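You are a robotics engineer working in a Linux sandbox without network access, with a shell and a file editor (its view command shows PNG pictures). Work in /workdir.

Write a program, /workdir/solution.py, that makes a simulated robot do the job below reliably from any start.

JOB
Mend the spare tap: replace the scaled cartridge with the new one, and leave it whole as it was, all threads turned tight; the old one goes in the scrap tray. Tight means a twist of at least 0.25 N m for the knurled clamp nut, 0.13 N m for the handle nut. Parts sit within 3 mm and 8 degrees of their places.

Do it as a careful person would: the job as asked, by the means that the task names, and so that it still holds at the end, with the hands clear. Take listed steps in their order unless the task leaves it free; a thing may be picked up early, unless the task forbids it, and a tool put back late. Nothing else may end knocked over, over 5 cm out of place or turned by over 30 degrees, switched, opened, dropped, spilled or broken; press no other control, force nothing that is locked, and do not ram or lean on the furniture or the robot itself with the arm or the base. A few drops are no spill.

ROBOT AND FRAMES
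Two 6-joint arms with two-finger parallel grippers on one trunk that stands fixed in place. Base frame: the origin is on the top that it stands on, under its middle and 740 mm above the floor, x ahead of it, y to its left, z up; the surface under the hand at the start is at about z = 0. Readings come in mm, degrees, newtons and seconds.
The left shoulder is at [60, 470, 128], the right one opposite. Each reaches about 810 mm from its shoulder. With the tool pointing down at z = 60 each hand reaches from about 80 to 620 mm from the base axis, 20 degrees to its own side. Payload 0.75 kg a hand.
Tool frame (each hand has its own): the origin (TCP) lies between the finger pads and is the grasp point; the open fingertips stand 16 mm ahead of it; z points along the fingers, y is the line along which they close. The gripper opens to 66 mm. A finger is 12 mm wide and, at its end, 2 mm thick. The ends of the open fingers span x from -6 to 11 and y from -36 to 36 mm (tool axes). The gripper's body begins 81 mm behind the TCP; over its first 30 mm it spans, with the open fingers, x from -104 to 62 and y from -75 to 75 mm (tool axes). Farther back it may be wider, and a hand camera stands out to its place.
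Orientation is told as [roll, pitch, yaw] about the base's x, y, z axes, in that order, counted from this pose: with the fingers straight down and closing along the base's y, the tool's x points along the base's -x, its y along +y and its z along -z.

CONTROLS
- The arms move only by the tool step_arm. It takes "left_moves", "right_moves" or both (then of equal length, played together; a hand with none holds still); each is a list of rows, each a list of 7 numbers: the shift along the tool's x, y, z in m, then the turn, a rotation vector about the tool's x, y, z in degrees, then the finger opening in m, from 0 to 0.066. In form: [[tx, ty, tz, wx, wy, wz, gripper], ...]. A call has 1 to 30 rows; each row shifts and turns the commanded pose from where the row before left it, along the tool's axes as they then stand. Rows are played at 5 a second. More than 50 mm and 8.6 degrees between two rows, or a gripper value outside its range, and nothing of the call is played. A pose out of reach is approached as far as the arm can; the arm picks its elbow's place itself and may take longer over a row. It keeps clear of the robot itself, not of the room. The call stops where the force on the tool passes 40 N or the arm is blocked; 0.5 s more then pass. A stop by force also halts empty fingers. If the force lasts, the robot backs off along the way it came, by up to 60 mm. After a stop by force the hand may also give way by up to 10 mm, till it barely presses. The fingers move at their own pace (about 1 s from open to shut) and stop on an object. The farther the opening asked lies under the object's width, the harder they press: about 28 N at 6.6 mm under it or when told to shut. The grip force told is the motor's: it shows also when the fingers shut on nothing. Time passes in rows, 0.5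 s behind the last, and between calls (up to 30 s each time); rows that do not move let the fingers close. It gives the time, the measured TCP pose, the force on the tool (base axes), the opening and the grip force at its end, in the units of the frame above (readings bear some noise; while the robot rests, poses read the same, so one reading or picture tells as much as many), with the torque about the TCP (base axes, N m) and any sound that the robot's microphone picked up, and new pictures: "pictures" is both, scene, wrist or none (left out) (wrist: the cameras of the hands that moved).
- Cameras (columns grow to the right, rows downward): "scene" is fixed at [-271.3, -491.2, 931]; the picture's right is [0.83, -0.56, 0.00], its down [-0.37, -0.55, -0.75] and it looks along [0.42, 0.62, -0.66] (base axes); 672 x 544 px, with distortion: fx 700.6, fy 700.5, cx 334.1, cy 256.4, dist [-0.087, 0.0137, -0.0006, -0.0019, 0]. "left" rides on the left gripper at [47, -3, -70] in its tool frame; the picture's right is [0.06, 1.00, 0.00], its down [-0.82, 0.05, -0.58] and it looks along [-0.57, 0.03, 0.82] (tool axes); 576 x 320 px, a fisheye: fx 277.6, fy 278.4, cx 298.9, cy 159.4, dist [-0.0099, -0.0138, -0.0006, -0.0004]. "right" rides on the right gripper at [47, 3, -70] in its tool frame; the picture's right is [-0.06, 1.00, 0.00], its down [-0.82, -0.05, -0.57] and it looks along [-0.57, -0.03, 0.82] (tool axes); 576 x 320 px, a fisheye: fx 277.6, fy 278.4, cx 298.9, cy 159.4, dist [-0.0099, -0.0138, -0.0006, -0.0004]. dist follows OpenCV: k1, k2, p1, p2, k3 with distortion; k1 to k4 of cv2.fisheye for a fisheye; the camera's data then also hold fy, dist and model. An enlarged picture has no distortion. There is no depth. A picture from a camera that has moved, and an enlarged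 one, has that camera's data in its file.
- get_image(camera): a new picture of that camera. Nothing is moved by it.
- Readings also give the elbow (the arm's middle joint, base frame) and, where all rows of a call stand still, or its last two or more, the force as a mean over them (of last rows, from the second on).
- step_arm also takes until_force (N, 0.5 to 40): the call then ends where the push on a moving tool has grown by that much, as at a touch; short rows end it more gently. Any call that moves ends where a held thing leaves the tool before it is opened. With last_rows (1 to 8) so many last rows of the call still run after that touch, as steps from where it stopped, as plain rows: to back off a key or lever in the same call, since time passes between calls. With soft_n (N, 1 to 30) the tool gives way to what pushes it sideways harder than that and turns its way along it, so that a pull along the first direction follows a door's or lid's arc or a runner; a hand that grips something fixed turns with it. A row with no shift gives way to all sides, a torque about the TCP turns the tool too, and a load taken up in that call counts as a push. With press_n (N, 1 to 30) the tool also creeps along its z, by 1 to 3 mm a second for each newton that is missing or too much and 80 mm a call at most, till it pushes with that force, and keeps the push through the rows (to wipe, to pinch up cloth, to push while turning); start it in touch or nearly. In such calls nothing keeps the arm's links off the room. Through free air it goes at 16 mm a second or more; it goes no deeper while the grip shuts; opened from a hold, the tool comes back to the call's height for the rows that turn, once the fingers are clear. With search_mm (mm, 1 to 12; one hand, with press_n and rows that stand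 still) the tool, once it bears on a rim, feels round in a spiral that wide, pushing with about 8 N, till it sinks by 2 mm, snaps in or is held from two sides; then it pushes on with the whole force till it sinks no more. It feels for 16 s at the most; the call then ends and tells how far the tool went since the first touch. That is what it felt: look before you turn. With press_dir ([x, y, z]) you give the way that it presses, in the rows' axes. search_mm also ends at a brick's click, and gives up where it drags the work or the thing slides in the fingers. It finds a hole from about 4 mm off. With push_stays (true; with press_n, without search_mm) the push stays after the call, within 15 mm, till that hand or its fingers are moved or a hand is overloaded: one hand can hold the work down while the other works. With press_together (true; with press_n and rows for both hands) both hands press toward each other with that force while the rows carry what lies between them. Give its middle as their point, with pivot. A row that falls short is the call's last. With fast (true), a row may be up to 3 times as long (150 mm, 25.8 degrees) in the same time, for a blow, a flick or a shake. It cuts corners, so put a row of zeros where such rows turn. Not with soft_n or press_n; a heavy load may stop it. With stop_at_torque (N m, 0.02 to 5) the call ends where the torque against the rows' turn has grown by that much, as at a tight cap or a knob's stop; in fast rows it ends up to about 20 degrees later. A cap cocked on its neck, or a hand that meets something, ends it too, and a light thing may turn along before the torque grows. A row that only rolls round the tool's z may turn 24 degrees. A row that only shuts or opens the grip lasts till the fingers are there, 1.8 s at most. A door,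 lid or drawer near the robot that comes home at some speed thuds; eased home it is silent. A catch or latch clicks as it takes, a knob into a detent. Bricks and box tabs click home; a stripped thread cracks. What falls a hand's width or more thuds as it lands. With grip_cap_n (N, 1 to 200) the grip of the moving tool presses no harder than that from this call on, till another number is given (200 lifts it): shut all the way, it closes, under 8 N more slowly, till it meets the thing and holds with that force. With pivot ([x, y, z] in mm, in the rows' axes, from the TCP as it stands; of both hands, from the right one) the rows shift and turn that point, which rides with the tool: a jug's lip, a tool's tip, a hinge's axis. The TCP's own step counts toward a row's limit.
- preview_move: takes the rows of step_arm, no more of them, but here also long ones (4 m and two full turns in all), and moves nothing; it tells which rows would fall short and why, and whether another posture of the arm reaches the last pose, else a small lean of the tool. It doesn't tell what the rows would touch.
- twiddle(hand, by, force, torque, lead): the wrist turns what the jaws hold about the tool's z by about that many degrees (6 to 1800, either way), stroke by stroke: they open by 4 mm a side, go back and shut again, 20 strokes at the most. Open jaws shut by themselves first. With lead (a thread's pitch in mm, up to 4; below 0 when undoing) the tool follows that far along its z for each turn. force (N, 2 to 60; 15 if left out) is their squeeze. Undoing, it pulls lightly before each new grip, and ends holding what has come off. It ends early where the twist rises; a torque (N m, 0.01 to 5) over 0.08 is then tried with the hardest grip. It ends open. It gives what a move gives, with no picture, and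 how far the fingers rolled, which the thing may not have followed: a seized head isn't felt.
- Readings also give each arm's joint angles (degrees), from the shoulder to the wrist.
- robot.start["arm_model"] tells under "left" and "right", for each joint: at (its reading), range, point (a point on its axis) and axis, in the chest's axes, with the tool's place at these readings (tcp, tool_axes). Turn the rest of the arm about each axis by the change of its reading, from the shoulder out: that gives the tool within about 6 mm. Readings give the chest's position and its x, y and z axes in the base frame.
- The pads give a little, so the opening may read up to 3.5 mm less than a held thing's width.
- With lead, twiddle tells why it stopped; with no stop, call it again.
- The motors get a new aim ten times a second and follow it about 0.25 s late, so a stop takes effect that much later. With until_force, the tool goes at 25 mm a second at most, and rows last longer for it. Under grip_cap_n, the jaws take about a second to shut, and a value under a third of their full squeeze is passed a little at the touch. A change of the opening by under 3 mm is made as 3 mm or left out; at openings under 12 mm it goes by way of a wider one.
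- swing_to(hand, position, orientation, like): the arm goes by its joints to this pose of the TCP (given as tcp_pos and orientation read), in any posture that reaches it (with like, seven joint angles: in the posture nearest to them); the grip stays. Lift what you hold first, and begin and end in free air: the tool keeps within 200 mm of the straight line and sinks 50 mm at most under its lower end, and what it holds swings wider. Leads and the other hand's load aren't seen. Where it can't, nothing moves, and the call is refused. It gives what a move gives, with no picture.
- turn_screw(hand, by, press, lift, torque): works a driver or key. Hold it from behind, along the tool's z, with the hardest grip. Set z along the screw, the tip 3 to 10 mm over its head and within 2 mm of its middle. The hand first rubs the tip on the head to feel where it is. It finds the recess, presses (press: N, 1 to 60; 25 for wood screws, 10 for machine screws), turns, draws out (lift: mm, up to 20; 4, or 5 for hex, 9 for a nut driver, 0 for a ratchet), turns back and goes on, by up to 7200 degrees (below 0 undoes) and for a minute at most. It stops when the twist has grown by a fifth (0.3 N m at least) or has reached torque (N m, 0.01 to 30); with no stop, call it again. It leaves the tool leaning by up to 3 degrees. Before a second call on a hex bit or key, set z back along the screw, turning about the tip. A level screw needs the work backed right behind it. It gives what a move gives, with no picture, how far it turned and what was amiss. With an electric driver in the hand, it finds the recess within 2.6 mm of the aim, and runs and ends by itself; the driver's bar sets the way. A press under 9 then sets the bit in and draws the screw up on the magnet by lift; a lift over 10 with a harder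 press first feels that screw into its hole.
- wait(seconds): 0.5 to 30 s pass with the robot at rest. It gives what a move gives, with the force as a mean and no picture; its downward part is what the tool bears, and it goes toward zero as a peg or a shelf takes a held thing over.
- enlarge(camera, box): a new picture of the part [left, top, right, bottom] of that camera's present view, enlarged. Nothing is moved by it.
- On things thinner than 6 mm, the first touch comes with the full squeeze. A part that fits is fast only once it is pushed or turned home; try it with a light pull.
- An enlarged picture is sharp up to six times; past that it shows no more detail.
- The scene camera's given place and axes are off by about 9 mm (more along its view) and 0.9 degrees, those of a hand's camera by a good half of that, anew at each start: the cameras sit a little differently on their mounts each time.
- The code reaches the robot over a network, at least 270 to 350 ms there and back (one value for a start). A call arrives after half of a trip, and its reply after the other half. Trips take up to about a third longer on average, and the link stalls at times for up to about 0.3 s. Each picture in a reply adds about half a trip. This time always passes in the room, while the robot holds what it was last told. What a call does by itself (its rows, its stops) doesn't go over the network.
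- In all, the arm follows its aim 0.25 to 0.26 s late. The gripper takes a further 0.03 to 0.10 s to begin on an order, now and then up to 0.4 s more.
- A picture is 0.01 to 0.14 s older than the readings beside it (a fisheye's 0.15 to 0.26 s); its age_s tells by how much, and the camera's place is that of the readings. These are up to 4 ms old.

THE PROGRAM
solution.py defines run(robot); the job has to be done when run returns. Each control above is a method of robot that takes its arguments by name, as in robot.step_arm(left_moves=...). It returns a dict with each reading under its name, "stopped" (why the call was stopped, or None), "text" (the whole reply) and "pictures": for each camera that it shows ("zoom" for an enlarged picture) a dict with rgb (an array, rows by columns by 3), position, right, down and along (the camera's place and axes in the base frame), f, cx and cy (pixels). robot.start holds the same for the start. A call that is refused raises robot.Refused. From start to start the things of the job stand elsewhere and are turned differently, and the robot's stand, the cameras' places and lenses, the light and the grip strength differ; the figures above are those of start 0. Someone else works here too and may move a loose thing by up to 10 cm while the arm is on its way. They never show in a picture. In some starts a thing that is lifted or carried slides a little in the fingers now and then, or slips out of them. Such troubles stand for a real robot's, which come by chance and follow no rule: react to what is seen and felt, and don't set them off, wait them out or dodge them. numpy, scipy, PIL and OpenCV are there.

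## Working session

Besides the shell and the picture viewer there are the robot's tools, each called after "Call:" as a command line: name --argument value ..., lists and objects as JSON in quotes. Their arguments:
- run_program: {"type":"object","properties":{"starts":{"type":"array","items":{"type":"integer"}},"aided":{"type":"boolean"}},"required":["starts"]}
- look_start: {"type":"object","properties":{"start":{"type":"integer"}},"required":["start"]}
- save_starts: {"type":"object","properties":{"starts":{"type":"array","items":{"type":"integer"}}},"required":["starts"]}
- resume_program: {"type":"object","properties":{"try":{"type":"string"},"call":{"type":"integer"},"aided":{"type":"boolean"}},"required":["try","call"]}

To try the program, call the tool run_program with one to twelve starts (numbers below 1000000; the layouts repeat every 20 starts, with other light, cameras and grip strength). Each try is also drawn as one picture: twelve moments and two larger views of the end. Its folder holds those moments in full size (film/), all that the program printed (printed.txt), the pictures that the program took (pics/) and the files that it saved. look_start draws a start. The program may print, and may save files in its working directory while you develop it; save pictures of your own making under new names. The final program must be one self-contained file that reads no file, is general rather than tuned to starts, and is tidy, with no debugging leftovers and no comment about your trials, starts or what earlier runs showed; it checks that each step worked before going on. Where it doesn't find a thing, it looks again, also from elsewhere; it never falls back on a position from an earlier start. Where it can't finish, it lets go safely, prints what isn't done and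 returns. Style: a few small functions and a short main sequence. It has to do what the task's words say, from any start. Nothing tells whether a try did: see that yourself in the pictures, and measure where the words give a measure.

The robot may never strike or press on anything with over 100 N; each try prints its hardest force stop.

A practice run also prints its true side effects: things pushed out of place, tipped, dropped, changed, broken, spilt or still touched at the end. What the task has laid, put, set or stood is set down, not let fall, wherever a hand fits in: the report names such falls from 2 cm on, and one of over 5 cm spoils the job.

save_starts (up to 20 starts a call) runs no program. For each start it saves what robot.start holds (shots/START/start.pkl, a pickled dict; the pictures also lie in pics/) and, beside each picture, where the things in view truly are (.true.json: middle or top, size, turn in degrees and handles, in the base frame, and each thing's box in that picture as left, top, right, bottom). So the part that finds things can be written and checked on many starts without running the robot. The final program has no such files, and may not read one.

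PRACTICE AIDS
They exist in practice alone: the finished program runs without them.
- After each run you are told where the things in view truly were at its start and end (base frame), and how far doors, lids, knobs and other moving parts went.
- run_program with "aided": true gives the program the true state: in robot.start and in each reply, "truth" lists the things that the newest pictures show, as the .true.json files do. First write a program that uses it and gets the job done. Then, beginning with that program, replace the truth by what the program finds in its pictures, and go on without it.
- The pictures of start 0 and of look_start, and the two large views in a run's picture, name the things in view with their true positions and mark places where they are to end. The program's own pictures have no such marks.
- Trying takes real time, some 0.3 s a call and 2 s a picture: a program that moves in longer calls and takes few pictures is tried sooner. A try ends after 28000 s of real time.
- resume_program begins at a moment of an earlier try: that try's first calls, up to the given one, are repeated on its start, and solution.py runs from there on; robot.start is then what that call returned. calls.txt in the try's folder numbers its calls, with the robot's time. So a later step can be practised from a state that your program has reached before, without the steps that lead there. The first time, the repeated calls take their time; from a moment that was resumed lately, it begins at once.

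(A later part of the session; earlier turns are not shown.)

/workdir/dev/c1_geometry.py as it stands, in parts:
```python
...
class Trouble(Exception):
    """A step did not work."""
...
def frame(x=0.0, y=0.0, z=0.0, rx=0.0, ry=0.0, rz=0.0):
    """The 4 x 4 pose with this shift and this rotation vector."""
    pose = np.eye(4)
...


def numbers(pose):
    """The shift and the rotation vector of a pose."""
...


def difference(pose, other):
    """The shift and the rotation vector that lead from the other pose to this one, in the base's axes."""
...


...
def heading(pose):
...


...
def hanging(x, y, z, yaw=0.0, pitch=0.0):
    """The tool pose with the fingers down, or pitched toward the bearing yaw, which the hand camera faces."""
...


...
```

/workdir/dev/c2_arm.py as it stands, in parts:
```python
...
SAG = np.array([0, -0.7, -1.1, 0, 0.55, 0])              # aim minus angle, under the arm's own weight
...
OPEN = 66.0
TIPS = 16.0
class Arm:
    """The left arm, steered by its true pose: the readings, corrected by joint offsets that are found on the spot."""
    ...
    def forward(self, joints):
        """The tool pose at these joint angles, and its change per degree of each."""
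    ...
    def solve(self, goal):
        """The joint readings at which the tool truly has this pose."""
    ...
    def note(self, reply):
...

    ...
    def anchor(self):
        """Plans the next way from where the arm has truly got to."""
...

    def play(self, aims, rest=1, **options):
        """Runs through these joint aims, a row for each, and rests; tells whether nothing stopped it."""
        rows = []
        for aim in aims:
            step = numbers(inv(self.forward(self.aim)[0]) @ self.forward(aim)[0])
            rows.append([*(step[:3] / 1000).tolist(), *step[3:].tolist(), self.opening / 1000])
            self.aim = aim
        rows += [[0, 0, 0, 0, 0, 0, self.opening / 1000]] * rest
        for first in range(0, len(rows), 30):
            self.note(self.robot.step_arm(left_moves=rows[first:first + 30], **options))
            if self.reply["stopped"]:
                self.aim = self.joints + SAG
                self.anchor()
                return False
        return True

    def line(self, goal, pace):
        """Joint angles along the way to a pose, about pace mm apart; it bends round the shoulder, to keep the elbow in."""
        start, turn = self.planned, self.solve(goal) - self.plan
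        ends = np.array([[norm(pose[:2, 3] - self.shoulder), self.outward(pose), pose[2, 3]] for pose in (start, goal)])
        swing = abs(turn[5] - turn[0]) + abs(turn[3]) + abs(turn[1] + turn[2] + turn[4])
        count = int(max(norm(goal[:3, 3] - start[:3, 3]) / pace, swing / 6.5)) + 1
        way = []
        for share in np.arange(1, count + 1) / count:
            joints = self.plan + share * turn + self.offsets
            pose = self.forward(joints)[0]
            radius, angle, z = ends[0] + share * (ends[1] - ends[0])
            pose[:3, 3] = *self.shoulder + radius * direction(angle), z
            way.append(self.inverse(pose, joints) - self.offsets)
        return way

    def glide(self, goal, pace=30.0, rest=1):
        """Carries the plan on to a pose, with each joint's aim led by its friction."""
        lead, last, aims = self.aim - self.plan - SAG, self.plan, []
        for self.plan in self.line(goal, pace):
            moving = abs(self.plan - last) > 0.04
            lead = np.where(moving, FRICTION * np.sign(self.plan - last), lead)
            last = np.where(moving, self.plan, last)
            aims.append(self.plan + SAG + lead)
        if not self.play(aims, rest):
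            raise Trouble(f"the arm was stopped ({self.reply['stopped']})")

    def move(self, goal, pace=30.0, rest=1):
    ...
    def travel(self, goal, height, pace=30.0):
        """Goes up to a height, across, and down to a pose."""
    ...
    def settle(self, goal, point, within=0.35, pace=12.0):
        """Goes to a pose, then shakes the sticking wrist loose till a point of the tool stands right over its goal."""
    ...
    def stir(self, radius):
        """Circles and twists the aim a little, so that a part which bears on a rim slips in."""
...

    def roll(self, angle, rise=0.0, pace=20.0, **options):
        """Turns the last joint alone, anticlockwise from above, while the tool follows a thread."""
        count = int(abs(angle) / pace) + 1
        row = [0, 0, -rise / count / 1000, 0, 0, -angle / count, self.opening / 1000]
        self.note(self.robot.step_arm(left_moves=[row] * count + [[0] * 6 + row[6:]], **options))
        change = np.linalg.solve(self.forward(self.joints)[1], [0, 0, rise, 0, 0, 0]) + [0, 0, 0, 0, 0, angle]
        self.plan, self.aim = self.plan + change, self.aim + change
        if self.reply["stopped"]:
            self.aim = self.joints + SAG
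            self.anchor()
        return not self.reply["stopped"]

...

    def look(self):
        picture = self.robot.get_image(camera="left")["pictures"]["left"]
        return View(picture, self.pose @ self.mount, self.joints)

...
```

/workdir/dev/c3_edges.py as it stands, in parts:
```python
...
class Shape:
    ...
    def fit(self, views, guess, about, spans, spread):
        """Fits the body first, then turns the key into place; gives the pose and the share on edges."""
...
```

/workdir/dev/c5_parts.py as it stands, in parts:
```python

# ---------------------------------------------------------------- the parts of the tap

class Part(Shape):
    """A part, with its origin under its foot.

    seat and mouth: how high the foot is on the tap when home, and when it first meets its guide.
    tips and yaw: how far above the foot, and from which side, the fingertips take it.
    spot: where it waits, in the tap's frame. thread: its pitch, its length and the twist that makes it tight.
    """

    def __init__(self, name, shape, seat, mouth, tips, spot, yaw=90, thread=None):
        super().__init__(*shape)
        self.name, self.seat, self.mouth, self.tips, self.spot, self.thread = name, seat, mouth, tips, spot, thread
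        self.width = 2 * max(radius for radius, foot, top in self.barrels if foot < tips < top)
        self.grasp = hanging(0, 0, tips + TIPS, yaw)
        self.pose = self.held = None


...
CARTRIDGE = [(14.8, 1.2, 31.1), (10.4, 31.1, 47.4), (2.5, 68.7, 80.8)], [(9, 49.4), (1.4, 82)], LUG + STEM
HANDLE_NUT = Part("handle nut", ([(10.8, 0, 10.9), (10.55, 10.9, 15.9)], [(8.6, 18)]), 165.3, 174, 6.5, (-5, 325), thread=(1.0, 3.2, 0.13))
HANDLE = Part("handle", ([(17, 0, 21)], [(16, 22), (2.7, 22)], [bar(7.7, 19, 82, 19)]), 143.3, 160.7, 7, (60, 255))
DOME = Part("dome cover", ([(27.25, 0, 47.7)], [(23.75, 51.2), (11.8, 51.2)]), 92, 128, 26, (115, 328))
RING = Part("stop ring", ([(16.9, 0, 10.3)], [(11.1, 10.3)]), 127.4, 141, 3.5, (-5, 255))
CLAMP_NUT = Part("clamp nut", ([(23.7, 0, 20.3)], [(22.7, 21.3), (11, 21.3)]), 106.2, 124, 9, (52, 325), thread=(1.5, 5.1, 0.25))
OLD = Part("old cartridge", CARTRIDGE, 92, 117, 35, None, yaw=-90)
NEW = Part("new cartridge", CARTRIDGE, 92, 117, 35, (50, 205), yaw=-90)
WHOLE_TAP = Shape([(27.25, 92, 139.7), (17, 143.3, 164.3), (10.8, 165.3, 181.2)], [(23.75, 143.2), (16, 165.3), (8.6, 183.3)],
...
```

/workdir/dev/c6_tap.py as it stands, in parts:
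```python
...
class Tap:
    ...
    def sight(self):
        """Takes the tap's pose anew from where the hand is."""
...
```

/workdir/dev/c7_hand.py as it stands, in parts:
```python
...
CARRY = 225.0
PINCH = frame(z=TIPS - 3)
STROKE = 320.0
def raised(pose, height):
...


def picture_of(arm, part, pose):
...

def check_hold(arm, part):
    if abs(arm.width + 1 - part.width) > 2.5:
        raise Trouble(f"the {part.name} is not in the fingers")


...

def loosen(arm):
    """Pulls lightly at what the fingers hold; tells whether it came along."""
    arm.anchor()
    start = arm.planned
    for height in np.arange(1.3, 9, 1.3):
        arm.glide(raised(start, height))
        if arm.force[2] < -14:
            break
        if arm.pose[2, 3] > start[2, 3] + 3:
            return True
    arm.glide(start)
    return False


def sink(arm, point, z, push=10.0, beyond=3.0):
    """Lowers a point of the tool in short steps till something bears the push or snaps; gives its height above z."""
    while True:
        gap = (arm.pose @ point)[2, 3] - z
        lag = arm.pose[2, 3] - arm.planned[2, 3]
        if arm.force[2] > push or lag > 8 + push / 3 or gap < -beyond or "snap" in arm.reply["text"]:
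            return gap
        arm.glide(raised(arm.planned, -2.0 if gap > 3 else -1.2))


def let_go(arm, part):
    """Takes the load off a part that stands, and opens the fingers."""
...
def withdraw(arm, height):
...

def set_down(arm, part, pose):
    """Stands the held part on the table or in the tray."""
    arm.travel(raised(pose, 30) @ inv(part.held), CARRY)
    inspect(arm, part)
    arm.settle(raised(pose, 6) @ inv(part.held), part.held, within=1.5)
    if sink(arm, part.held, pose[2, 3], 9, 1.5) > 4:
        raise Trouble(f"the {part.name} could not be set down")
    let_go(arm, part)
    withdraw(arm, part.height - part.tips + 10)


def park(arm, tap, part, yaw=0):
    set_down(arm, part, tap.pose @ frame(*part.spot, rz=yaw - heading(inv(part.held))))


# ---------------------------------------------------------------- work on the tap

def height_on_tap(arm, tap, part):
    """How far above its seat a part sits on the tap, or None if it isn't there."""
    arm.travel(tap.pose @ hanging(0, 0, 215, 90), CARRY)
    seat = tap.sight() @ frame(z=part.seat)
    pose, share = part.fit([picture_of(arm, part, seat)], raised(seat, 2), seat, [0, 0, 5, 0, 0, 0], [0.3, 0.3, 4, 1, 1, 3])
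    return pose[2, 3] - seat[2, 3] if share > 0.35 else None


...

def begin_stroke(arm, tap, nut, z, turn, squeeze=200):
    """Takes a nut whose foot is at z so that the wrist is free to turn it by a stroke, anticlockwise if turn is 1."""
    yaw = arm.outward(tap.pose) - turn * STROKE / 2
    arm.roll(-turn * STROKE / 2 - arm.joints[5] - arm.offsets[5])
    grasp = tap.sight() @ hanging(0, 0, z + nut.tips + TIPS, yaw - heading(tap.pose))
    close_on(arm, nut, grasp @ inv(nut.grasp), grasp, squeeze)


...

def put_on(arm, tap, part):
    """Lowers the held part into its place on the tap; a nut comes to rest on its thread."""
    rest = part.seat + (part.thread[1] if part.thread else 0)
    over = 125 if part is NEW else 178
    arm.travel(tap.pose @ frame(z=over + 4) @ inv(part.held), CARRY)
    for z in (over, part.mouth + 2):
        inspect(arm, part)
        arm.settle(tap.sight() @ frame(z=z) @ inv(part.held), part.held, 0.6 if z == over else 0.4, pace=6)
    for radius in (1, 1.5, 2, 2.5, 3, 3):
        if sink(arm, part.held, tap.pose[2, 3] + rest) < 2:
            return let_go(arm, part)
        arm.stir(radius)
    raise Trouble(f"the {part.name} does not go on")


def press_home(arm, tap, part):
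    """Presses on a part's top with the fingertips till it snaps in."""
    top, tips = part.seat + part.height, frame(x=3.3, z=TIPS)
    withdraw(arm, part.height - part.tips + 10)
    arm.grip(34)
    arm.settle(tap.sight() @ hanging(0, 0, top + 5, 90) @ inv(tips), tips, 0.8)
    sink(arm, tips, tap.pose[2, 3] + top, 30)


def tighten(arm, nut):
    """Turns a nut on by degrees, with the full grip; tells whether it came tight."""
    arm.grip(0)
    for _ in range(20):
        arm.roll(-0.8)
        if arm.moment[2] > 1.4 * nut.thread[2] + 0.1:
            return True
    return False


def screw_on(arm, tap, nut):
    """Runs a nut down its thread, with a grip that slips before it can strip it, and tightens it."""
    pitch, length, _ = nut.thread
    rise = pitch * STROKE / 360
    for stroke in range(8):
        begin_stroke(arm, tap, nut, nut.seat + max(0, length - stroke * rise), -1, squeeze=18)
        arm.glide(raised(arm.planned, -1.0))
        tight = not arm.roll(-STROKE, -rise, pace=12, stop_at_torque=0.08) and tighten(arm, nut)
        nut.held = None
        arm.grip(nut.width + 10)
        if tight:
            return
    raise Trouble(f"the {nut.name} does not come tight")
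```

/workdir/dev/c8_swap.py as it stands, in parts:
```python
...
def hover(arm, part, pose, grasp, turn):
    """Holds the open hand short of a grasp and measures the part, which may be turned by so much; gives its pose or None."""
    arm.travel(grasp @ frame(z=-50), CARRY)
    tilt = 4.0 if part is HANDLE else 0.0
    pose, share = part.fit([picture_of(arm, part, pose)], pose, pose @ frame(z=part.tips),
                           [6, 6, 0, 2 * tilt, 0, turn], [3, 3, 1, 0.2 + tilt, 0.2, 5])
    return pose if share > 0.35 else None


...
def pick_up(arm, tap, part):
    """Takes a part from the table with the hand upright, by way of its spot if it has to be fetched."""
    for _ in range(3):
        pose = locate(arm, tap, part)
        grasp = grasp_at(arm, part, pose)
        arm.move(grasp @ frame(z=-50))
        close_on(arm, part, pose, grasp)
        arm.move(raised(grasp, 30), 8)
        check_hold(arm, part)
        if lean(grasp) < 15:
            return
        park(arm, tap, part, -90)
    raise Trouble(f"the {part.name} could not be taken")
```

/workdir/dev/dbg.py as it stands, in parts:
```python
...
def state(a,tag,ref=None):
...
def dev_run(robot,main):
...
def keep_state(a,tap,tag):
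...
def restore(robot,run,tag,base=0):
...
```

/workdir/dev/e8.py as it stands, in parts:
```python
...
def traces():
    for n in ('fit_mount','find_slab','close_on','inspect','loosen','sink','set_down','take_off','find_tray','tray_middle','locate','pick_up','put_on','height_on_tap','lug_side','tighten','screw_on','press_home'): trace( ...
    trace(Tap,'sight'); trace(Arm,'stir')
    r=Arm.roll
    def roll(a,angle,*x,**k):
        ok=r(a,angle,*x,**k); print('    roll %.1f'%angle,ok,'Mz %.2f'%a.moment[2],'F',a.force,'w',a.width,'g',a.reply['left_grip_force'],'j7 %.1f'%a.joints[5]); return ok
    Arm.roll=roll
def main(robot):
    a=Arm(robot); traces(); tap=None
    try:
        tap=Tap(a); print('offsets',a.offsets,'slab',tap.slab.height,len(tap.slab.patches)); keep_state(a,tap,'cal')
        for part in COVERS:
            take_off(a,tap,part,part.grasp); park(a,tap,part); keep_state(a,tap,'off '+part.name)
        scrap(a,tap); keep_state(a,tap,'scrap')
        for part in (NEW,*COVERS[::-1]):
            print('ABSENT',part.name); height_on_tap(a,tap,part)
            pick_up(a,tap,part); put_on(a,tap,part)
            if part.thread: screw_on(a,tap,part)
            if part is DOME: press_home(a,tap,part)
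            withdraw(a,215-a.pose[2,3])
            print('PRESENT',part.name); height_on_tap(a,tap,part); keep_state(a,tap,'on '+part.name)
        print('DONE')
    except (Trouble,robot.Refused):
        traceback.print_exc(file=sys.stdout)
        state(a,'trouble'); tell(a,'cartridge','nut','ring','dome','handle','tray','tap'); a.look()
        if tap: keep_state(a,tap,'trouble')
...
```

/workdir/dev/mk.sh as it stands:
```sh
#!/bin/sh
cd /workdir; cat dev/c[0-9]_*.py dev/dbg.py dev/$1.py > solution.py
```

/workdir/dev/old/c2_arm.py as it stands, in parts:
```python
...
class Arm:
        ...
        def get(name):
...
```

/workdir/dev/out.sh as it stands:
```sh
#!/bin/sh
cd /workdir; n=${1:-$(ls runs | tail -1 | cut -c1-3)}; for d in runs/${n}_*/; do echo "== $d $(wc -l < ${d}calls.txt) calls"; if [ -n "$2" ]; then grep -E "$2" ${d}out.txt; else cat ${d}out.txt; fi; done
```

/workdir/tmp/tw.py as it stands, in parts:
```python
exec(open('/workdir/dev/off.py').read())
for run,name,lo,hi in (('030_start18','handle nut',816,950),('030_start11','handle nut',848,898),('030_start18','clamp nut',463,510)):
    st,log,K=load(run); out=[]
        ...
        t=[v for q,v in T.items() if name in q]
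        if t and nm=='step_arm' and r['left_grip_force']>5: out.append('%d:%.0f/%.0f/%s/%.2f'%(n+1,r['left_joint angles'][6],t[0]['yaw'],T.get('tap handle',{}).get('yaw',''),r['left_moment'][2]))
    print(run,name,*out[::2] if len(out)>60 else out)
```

```bash
cd /workdir && python3 - <<'EOF'
def sub(path, old, new):
    s=open(path).read(); assert s.count(old)==1,(path,old,s.count(old)); open(path,'w').write(s.replace(old,new))
def between(path, a, b, new):
    s=open(path).read(); i=s.index(a); j=s.index(b,i) if b else len(s); open(path,'w').write(s[:i]+new+s[j:])
p='dev/c5_parts.py'
sub(p,'(-5, 325)','(12, 290, 0)'); sub(p,'(60, 255)','(42, 252, -55)'); sub(p,'(115, 328)','(48, 330, 0)'); sub(p,'(-5, 255)','(-18, 246, 0)'); sub(p,'(52, 325)','(-18, 330, 0)'); sub(p,'(50, 205)','(-130, 0, -90)')
sub(p,"spot: where it waits, in the tap's frame. thread:","spot: where it waits (x, y and the hand's yaw, in the tap's frame).\n    thread:")
p='dev/c2_arm.py'
between(p,'    def roll(self','    def look(self','''    def roll(self, angle, rise=0.0):
        """Turns the last joint alone, anticlockwise from above, while the tool follows a thread."""
        count = int(abs(angle) / 20) + 1
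        row = [0, 0, -rise / count / 1000, 0, 0, -angle / count, self.opening / 1000]
        change = np.linalg.solve(self.forward(self.joints)[1], [0, 0, rise, 0, 0, 0]) + [0, 0, 0, 0, 0, angle]
        self.plan, self.aim = self.plan + change, self.aim + change
        self.send([row] * count, rest=4)

    def grip(self, opening):
        self.opening = float(np.clip(opening, 0, OPEN))
        self.send([], rest=2)

''')
between(p,'    def play(self','    def line(self','''    def send(self, rows, rest):
        """Plays rows, and some more that stand still."""
        rows = rows + [[0, 0, 0, 0, 0, 0, self.opening / 1000]] * rest
        for first in range(0, len(rows), 30):
            self.note(self.robot.step_arm(left_moves=rows[first:first + 30]))
            if self.reply["stopped"]:
                self.aim = self.joints + SAG
                self.anchor()
                raise Trouble(f"the arm was stopped ({self.reply['stopped']})")

    def play(self, aims, rest=1):
        """Runs through these joint aims, a row for each."""
        rows = []
        for aim in aims:
            step = numbers(inv(self.forward(self.aim)[0]) @ self.forward(aim)[0])
            rows.append([*(step[:3] / 1000).tolist(), *step[3:].tolist(), self.opening / 1000])
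            self.aim = aim
        self.send(rows, rest)

''')
sub(p,'''        if not self.play(aims, rest):
            raise Trouble(f"the arm was stopped ({self.reply['stopped']})")
''','''        self.play(aims, rest)
''')
p='dev/c7_hand.py'
between(p,'def check_hold','def loosen','''def holds(arm, part):
    return arm.opening == 0 and abs(arm.width + 1 - part.width) < 2.5


def check_hold(arm, part):
    if not holds(arm, part):
        raise Trouble(f"the {part.name} is not in the fingers")


def close_on(arm, part, pose, grasp):
    """Takes a part that has this pose, with the tool at the pose grasp."""
    arm.settle(grasp, PINCH)
    part.held = inv(grasp) @ pose
    arm.grip(0)
    check_hold(arm, part)


def inspect(arm, part):
    """Measures how the part lies in the fingers; tells whether it has slid."""
    check_hold(arm, part)
    guess = arm.pose @ part.held
    pose, share = part.fit([picture_of(arm, part, guess)], guess, arm.pose @ PINCH, [6, 0, 12, 0, 9, 10], [3, 0.3, 3, 0.5, 5, 5])
    if share < 0.35:
        raise Trouble(f"the {part.name} was not recognised in the fingers")
    part.held = inv(arm.pose) @ pose
    return norm(difference(pose, guess) / [0.6, 0.6, 1.5, 2, 2, 4]) > 1


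''')
between(p,'def set_down','# -----------','''def set_down(arm, part, pose):
    """Stands the held part on the table or in the tray."""
    arm.travel(raised(pose, 30) @ inv(part.held), CARRY)
    inspect(arm, part)
    arm.settle(raised(pose, 8) @ inv(part.held), part.held, within=1.5)
    if sink(arm, part.held, pose[2, 3]) > 2:
        inspect(arm, part)
    if (arm.pose @ part.held)[2, 3] > pose[2, 3] + 4:
        raise Trouble(f"the {part.name} could not be set down")
    let_go(arm, part)
    withdraw(arm, part.height - part.tips + 10)


def park(arm, tap, part):
    x, y, yaw = part.spot
    set_down(arm, part, tap.pose @ frame(x, y, rz=yaw - heading(inv(part.held))))


''')
sub(p,'push=10.0, beyond=3.0','push=10.0'); sub(p,'gap < -beyond','gap < -4')
sub(p,'raised(seat, 2), seat, [0, 0, 5, 0, 0, 0], [0.3, 0.3, 4, 1, 1, 3])','seat, seat, [1, 1, 8, 0, 0, 0], [1, 1, 4, 1, 1, 3])')
sub(p,'if share > 0.35 else None','if share > 0.48 else None')
sub(p,'z, turn, squeeze=200)','z, turn)'); sub(p,'grasp, squeeze)','grasp)')
between(p,'def put_on','def press_home','''def align(arm, tap, part, z, within):
    """Holds the part over the tap's axis with its foot at z, anew if it has slid in the fingers meanwhile."""
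    for _ in range(3):
        arm.settle(tap.sight() @ frame(z=z) @ inv(part.held), part.held, within, pace=6)
        if not inspect(arm, part):
            return


def put_on(arm, tap, part):
    """Lowers the held part into its place on the tap; a nut comes to rest on its thread."""
    over = 126 if part is NEW else 180
    arm.travel(tap.pose @ frame(z=over + 8) @ inv(part.held), CARRY)
    inspect(arm, part)
    if part.mouth + 10 < over:
        align(arm, tap, part, over, 0.8)
    align(arm, tap, part, part.mouth + 2, 0.4)
    rest = tap.pose[2, 3] + part.seat + (part.thread[1] if part.thread else 0)
    for radius in (1, 1.5, 2, 2.5, 3, 3):
        sink(arm, part.held, rest)
        inspect(arm, part)
        if (arm.pose @ part.held)[2, 3] < rest + 2.5:
            return let_go(arm, part)
        arm.stir(radius)
    raise Trouble(f"the {part.name} does not go on")


''')
between(p,'def tighten',None,'''def screw_on(arm, tap, nut):
    """Runs a nut down its thread, in ever shorter steps as the twist grows, till it is well past tight."""
    pitch, length, tight = nut.thread
    turned = twist = firm = 0
    for end in STROKE * np.arange(1, 7):
        begin_stroke(arm, tap, nut, nut.seat + max(0, length - pitch * turned / 360), -1)
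        arm.glide(raised(arm.planned, -1.0))
        while turned < end and firm < 8 and twist < 1.5 * tight + 0.08:
            step = min(end - turned, STROKE if end < 1000 else np.interp(twist, [0.08, 0.2], [15, 2]))
            arm.roll(-step, -pitch * step / 360)
            turned, twist = turned + step, arm.moment[2]
            firm += twist > tight + 0.06
        nut.held = None
        arm.grip(nut.width + 10)
        if firm == 8 or twist >= 1.5 * tight + 0.08:
            return
    raise Trouble(f"the {nut.name} does not come tight")
''')
p='dev/c8_swap.py'
sub(p,'park(arm, tap, part, -90)','park(arm, tap, part)')
sub(p,'return pose if share > 0.35 else None','return pose if share > 0.45 else None')
p='dev/e8.py'
sub(p,",'tighten'",""); sub(p,"ok=r(a,angle,*x,**k); print('    roll %.1f'%angle,ok,","ok=r(a,angle,*x,**k); print('    roll %.1f'%angle,")
EOF
cat > dev/e9.py <<'EOF'
exec(open('/workdir/dev/e8.py').read().split('def main')[0])
def nutyaw(a): return [t['yaw'] for t in a.reply.get('truth',[]) if t['name'] in('handle nut','tap handle')]
def main(robot):
    a,tap=restore(robot,'030_start18','on handle',736); r=Arm.roll; traces(); nut=HANDLE_NUT
    pick_up(a,tap,nut); put_on(a,tap,nut); screw_on(a,tap,nut); keep_state(a,tap,'tight'); Arm.roll=r
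    for tips,turn in ((6.5,1),(2.5,-1),(2.5,1),(6.5,-1),(10,1),(10,-1),(2.5,-1),(2.5,1)):
        nut.tips=tips; nut.grasp=hanging(0,0,tips+TIPS,90)
        begin_stroke(a,tap,nut,nut.seat,turn); state(a,'gripped',tap.pose); out=[]
        for k in range(10 if turn>0 else 22):
            a.roll(turn*(1 if turn>0 else 3)); out.append('%.2f/%s'%(a.moment[2],nutyaw(a)[-1:]))
            if a.moment[2]>0.4: break
        print('tips',tips,'turn',turn,*out); state(a,'end',tap.pose); print(nutyaw(a)); a.grip(32)
    withdraw(a,50)
def run(robot): dev_run(robot,main)
EOF
sh dev/mk.sh e9
```

```text
(no output)
```

Call:
resume_program --try "030_start18" --call 736 --aided true

```text
start 18: the program ran to its end; ended at 1841 s after 324 calls; force stops 0; side effects: none; picture: runs/031_start18/film.png
truly, at the start (base frame, mm): new cartridge middle [101.0, 46.0, 41.0], turned 108.0 degrees; tap handle middle [270.0, 187.0, 154.0], turned -180.0 degrees; dome cover middle [270.0, 152.0, 117.0], turned 180.0 degrees; handle nut middle [270.0, 153.0, 174.0], turned -180.0 degrees; scrap top [323.0, -38.0, 4.0], turned -68.0 degrees; leaflet middle [503.0, 278.0, 133.0], turned -80.0 degrees; spare tap body middle [270.0, 193.0, 58.0], turned 180.0 degrees; sediment cartridge middle [305.0, -332.0, 50.0], turned -90.0 degrees; water filter base middle [270.0, -568.0, 34.0], turned -90.0 degrees; carbon cartridge middle [205.0, -332.0, 50.0], turned -90.0 degrees; mineral cartridge middle [405.0, -332.0, 50.0], turned -90.0 degrees; housing seal middle [405.0, -477.0, 19.0], turned -90.0 degrees; housing seal middle [405.0, -567.0, 19.0], turned -90.0 degrees; seal rest middle [405.0, -567.0, 8.0], turned -90.0 degrees; leaflet middle [576.0, -567.0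, 133.0], turned -90.0 degrees; housing seal middle [405.0, -658.0, 19.0], turned -90.0 degrees
truly, at the end (base frame, mm): tap handle middle [272.0, 187.0, 154.0], turned 178.0 degrees; dome cover middle [270.0, 153.0, 117.0], turned -179.0 degrees; handle nut middle [270.0, 153.0, 174.0], turned -32.0 degrees; scaled cartridge middle [326.0, -37.0, 45.0], turned 178.0 degrees; scrap top [323.0, -39.0, 4.0], turned -68.0 degrees; spare tap body middle [270.0, 193.0, 58.0], turned 180.0 degrees; scrap tray middle [323.0, -39.0, 11.0], turned -68.0 degrees; sediment cartridge middle [305.0, -332.0, 50.0], turned -90.0 degrees; leaflet middle [529.0, 279.0, 133.0], turned -86.0 degrees; water filter base middle [270.0, -568.0, 34.0], turned -90.0 degrees; carbon cartridge middle [205.0, -332.0, 50.0], turned -90.0 degrees; mineral cartridge middle [405.0, -332.0, 50.0], turned -90.0 degrees; housing seal middle [405.0, -477.0, 19.0], turned -90.0 degrees; housing seal middle [405.0, -567.0, 19.0], turned -90.0 degrees; seal rest middle [405.0, -567.0, 8.0], turned -90.0 degrees; leaflet middle [576.0, -567.0, 133.0], turned -90.0 degrees
```

```bash
cd /workdir; sh dev/out.sh | grep -v -E "sight ->|close_on" | cut -c1-420 | sed 's/F \[.*\] w/w/'
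```

```text
== runs/031_start18/ 1060 calls
   fit 0 handle nut off [-0.62  0.05  1.1   0.04  0.12  0.  ] share 0.79
 locate handle nut -> [265.   478.43   1.84  -0.21   0.13 -90.34] n 5 t 1284
pick_up handle nut -> None n 13 t 1297
   fit 1 handle nut off [ 1.2   0.33  1.7  -0.25 -0.02 -0.  ] share 0.84
 inspect handle nut -> True n 17 t 1306
   fit 2 handle nut off [ 0.03 -0.01 -0.04 -0.05  0.06 -0.  ] share 0.84
 inspect handle nut -> False n 27 t 1318
 sink -> 0.12 n 36 t 1331
   fit 3 handle nut off [ 0.    0.05  0.03 -0.22 -0.72  0.  ] share 0.84
 inspect handle nut -> False n 37 t 1331
put_on handle nut -> None n 39 t 1335
    roll 13.5 Mz 0.00 w 35.7 g 0.1 j7 161.7
    roll -320.0 Mz 0.04 w 20.7 g 28.3 j7 -156.7
    roll 318.9 Mz -0.01 w 31.7 g 0.1 j7 161.3
    roll -320.0 Mz 0.04 w 20.8 g 27.9 j7 -157.0
    roll 319.6 Mz -0.03 w 31.8 g 0.0 j7 162.1
    roll -320.0 Mz 0.03 w 20.8 g 27.6 j7 -157.5
    roll 319.7 Mz 0.01 w 31.9 g 0.1 j7 161.6
    roll -15.0 Mz 0.03 w 21.0 g 27.8 j7 147.0
    roll -15.0 Mz 0.01 w 21.0 g 28.2 j7 132.2
    roll -15.0 Mz 0.05 w 21.0 g 28.0 j7 117.0
    roll -15.0 Mz 0.04 w 21.1 g 27.9 j7 102.1
    roll -15.0 Mz 0.01 w 21.1 g 28.2 j7 87.1
    roll -15.0 Mz 0.03 w 21.1 g 28.2 j7 72.3
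    roll -15.0 Mz 0.05 w 21.1 g 28.0 j7 57.2
    roll -15.0 Mz 0.09 w 21.0 g 27.5 j7 42.8
    roll -13.9 Mz 0.14 w 21.0 g 28.0 j7 28.9
    roll -8.5 Mz 0.14 w 21.0 g 28.0 j7 20.8
    roll -8.5 Mz 0.18 w 20.7 g 28.1 j7 12.4
    roll -4.2 Mz 0.16 w 20.6 g 28.0 j7 7.9
    roll -6.3 Mz 0.21 w 20.6 g 27.8 j7 1.8
    roll -2.0 Mz 0.26 w 20.6 g 27.9 j7 -0.1
    roll -2.0 Mz 0.26 w 20.6 g 27.9 j7 -1.7
    roll -2.0 Mz 0.27 w 20.6 g 28.4 j7 -3.7
    roll -2.0 Mz 0.30 w 20.6 g 28.6 j7 -5.6
screw_on handle nut -> None n 98 t 1448
STATE tight call 834
gripped n 115 p [ -0.05   0.3  186.75] tilt [-0.12  0.01] yaw 143.7 w 21.0 dz 0.19
tips 6.5 turn 1 -0.13/[-19.0] -0.15/[-18.0] -0.15/[-18.0] -0.13/[-18.0] -0.14/[-18.0] -0.13/[-17.0] -0.16/[-17.0] -0.11/[-17.0] -0.14/[-17.0] -0.13/[-17.0]
end n 125 p [ -0.65   0.31 186.65] tilt [-0.28 -0.01] yaw 152.9 w 20.8 dz 0.09
[180.0, -17.0]
gripped n 134 p [  0.26  -0.1  182.89] tilt [0.15 0.02] yaw 103.4 w 21.0 dz 0.20
tips 2.5 turn -1 0.21/[-17.0] 0.19/[-17.0] 0.21/[-18.0] 0.21/[-18.0] 0.19/[-18.0] 0.17/[-18.0] 0.13/[-19.0] 0.15/[-19.0] 0.19/[-19.0] 0.24/[-19.0] 0.22/[-20.0] 0.24/[-20.0] 0.23/[-21.0] 0.24/[-21.0] 0.27/[-21.0] 0.30/[-22.0] 0.26/[-22.0] 0.28/[-22.0] 0.23/[-23.0] 0.12/[-23.0] 0.19/[-23.0] 0.23/[-23.0]
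end n 156 p [ -2.52  -2.51 183.8 ] tilt [-0.06  0.56] yaw 39.1 w 20.8 dz 1.11
[179.0, -23.0]
gripped n 163 p [ -0.09   0.36 183.3 ] tilt [ 0.01 -0.09] yaw 143.3 w 20.9 dz 0.09
tips 2.5 turn 1 -0.10/[-23.0] -0.14/[-23.0] -0.13/[-23.0] -0.15/[-23.0] -0.07/[-23.0] -0.16/[-23.0] -0.14/[-22.0] -0.18/[-22.0] -0.14/[-22.0] -0.23/[-22.0]
end n 173 p [ -0.79   0.55 183.2 ] tilt [ 0.07 -0.11] yaw 152.1 w 20.7 dz -0.00
[179.0, -22.0]
gripped n 192 p [  0.29   0.52 188.67] tilt [-0.18  0.11] yaw 103.7 w 20.8 dz -0.10
tips 6.5 turn -1 0.24/[-22.0] 0.26/[-22.0] 0.24/[-22.0] 0.23/[-23.0] 0.25/[-23.0] 0.17/[-23.0] 0.20/[-24.0] 0.11/[-24.0] 0.12/[-24.0] 0.18/[-24.0] 0.21/[-24.0] 0.27/[-24.0] 0.24/[-25.0] 0.26/[-25.0] 0.20/[-25.0] 0.22/[-26.0] 0.24/[-26.0] 0.28/[-26.0] 0.32/[-27.0] 0.24/[-27.0] 0.26/[-27.0] 0.24/[-27.0]
end n 214 p [  2.78   1.92 188.07] tilt [-0.21 -0.16] yaw 39.5 w 21.0 dz -0.70
[178.0, -27.0]
gripped n 227 p [ -0.02   0.   192.13] tilt [0.04 0.1 ] yaw 144.0 w 20.6 dz 0.70
tips 10 turn 1 -0.10/[-27.0] -0.19/[-27.0] -0.21/[-27.0] -0.19/[-27.0] -0.26/[-26.0] -0.22/[-26.0] -0.28/[-25.0] -0.24/[-25.0] -0.26/[-25.0] -0.25/[-24.0]
end n 237 p [  0.08  -0.2  192.43] tilt [0.01 0.07] yaw 152.1 w 20.4 dz 1.00
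[179.0, -24.0]
gripped n 246 p [  0.42  -0.11 191.47] tilt [-0.29  0.01] yaw 103.5 w 20.7 dz 0.19
tips 10 turn -1 0.25/[-24.0] 0.27/[-25.0] 0.13/[-25.0] 0.18/[-25.0] 0.19/[-25.0] 0.27/[-26.0] 0.28/[-26.0] 0.21/[-26.0] 0.23/[-27.0] 0.16/[-27.0] 0.19/[-27.0] 0.26/[-27.0] 0.28/[-28.0] 0.29/[-28.0] 0.22/[-28.0] 0.17/[-28.0] 0.22/[-28.0] 0.26/[-29.0] 0.29/[-29.0] 0.24/[-29.0] 0.27/[-30.0] 0.21/[-30.0]
end n 268 p [ -0.67  -1.11 193.07] tilt [-0.31 -0.28] yaw 38.7 w 20.4 dz 1.78
[178.0, -30.0]
gripped n 280 p [  0.37  -0.14 185.23] tilt [-0.05 -0.01] yaw 103.6 w 20.6 dz 0.20
tips 2.5 turn -1 0.28/[-30.0] 0.26/[-30.0] 0.29/[-31.0] 0.28/[-31.0] 0.30/[-31.0] 0.31/[-32.0] 0.34/[-32.0] 0.28/[-32.0] 0.18/[-33.0] 0.22/[-33.0] 0.18/[-33.0] 0.29/[-33.0] 0.15/[-33.0] 0.12/[-33.0] 0.21/[-34.0] 0.20/[-34.0] 0.21/[-34.0] 0.09/[-34.0] 0.30/[-34.0] 0.23/[-34.0] 0.15/[-35.0] 0.24/[-35.0]
end n 302 p [ -5.49  -4.46 186.14] tilt [-0.23  0.45] yaw 38.6 w 18.9 dz 1.11
[177.0, -35.0]
gripped n 311 p [ -0.22   0.3  183.75] tilt [-0.1   0.05] yaw 144.0 w 20.4 dz 0.10
tips 2.5 turn 1 -0.11/[-35.0] -0.23/[-34.0] -0.24/[-34.0] -0.25/[-34.0] -0.25/[-34.0] -0.28/[-33.0] -0.23/[-33.0] -0.22/[-33.0] -0.24/[-32.0] -0.20/[-32.0]
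end n 321 p [ -0.32   0.39 183.65] tilt [-0.05  0.14] yaw 152.5 w 20.7 dz -0.00
[178.0, -32.0]
cpu 9.68368206
```

```bash
cd /workdir; wc -l dev/c*.py dev/e8.py dev/dbg.py; cat dev/mk.sh dev/out.sh
```

```text
  115 dev/c1_geometry.py
  219 dev/c2_arm.py
  155 dev/c3_edges.py
  121 dev/c4_slab.py
   42 dev/c5_parts.py
   81 dev/c6_tap.py
  195 dev/c7_hand.py
  147 dev/c8_swap.py
   28 dev/e8.py
   77 dev/dbg.py
 1180 total
#!/bin/sh
cd /workdir; cat dev/c[0-9]_*.py dev/dbg.py dev/$1.py > solution.py
#!/bin/sh
cd /workdir; n=${1:-$(ls runs | tail -1 | cut -c1-3)}; for d in runs/${n}_*/; do echo "== $d $(wc -l < ${d}calls.txt) calls"; if [ -n "$2" ]; then grep -E "$2" ${d}out.txt; else cat ${d}out.txt; fi; done
```

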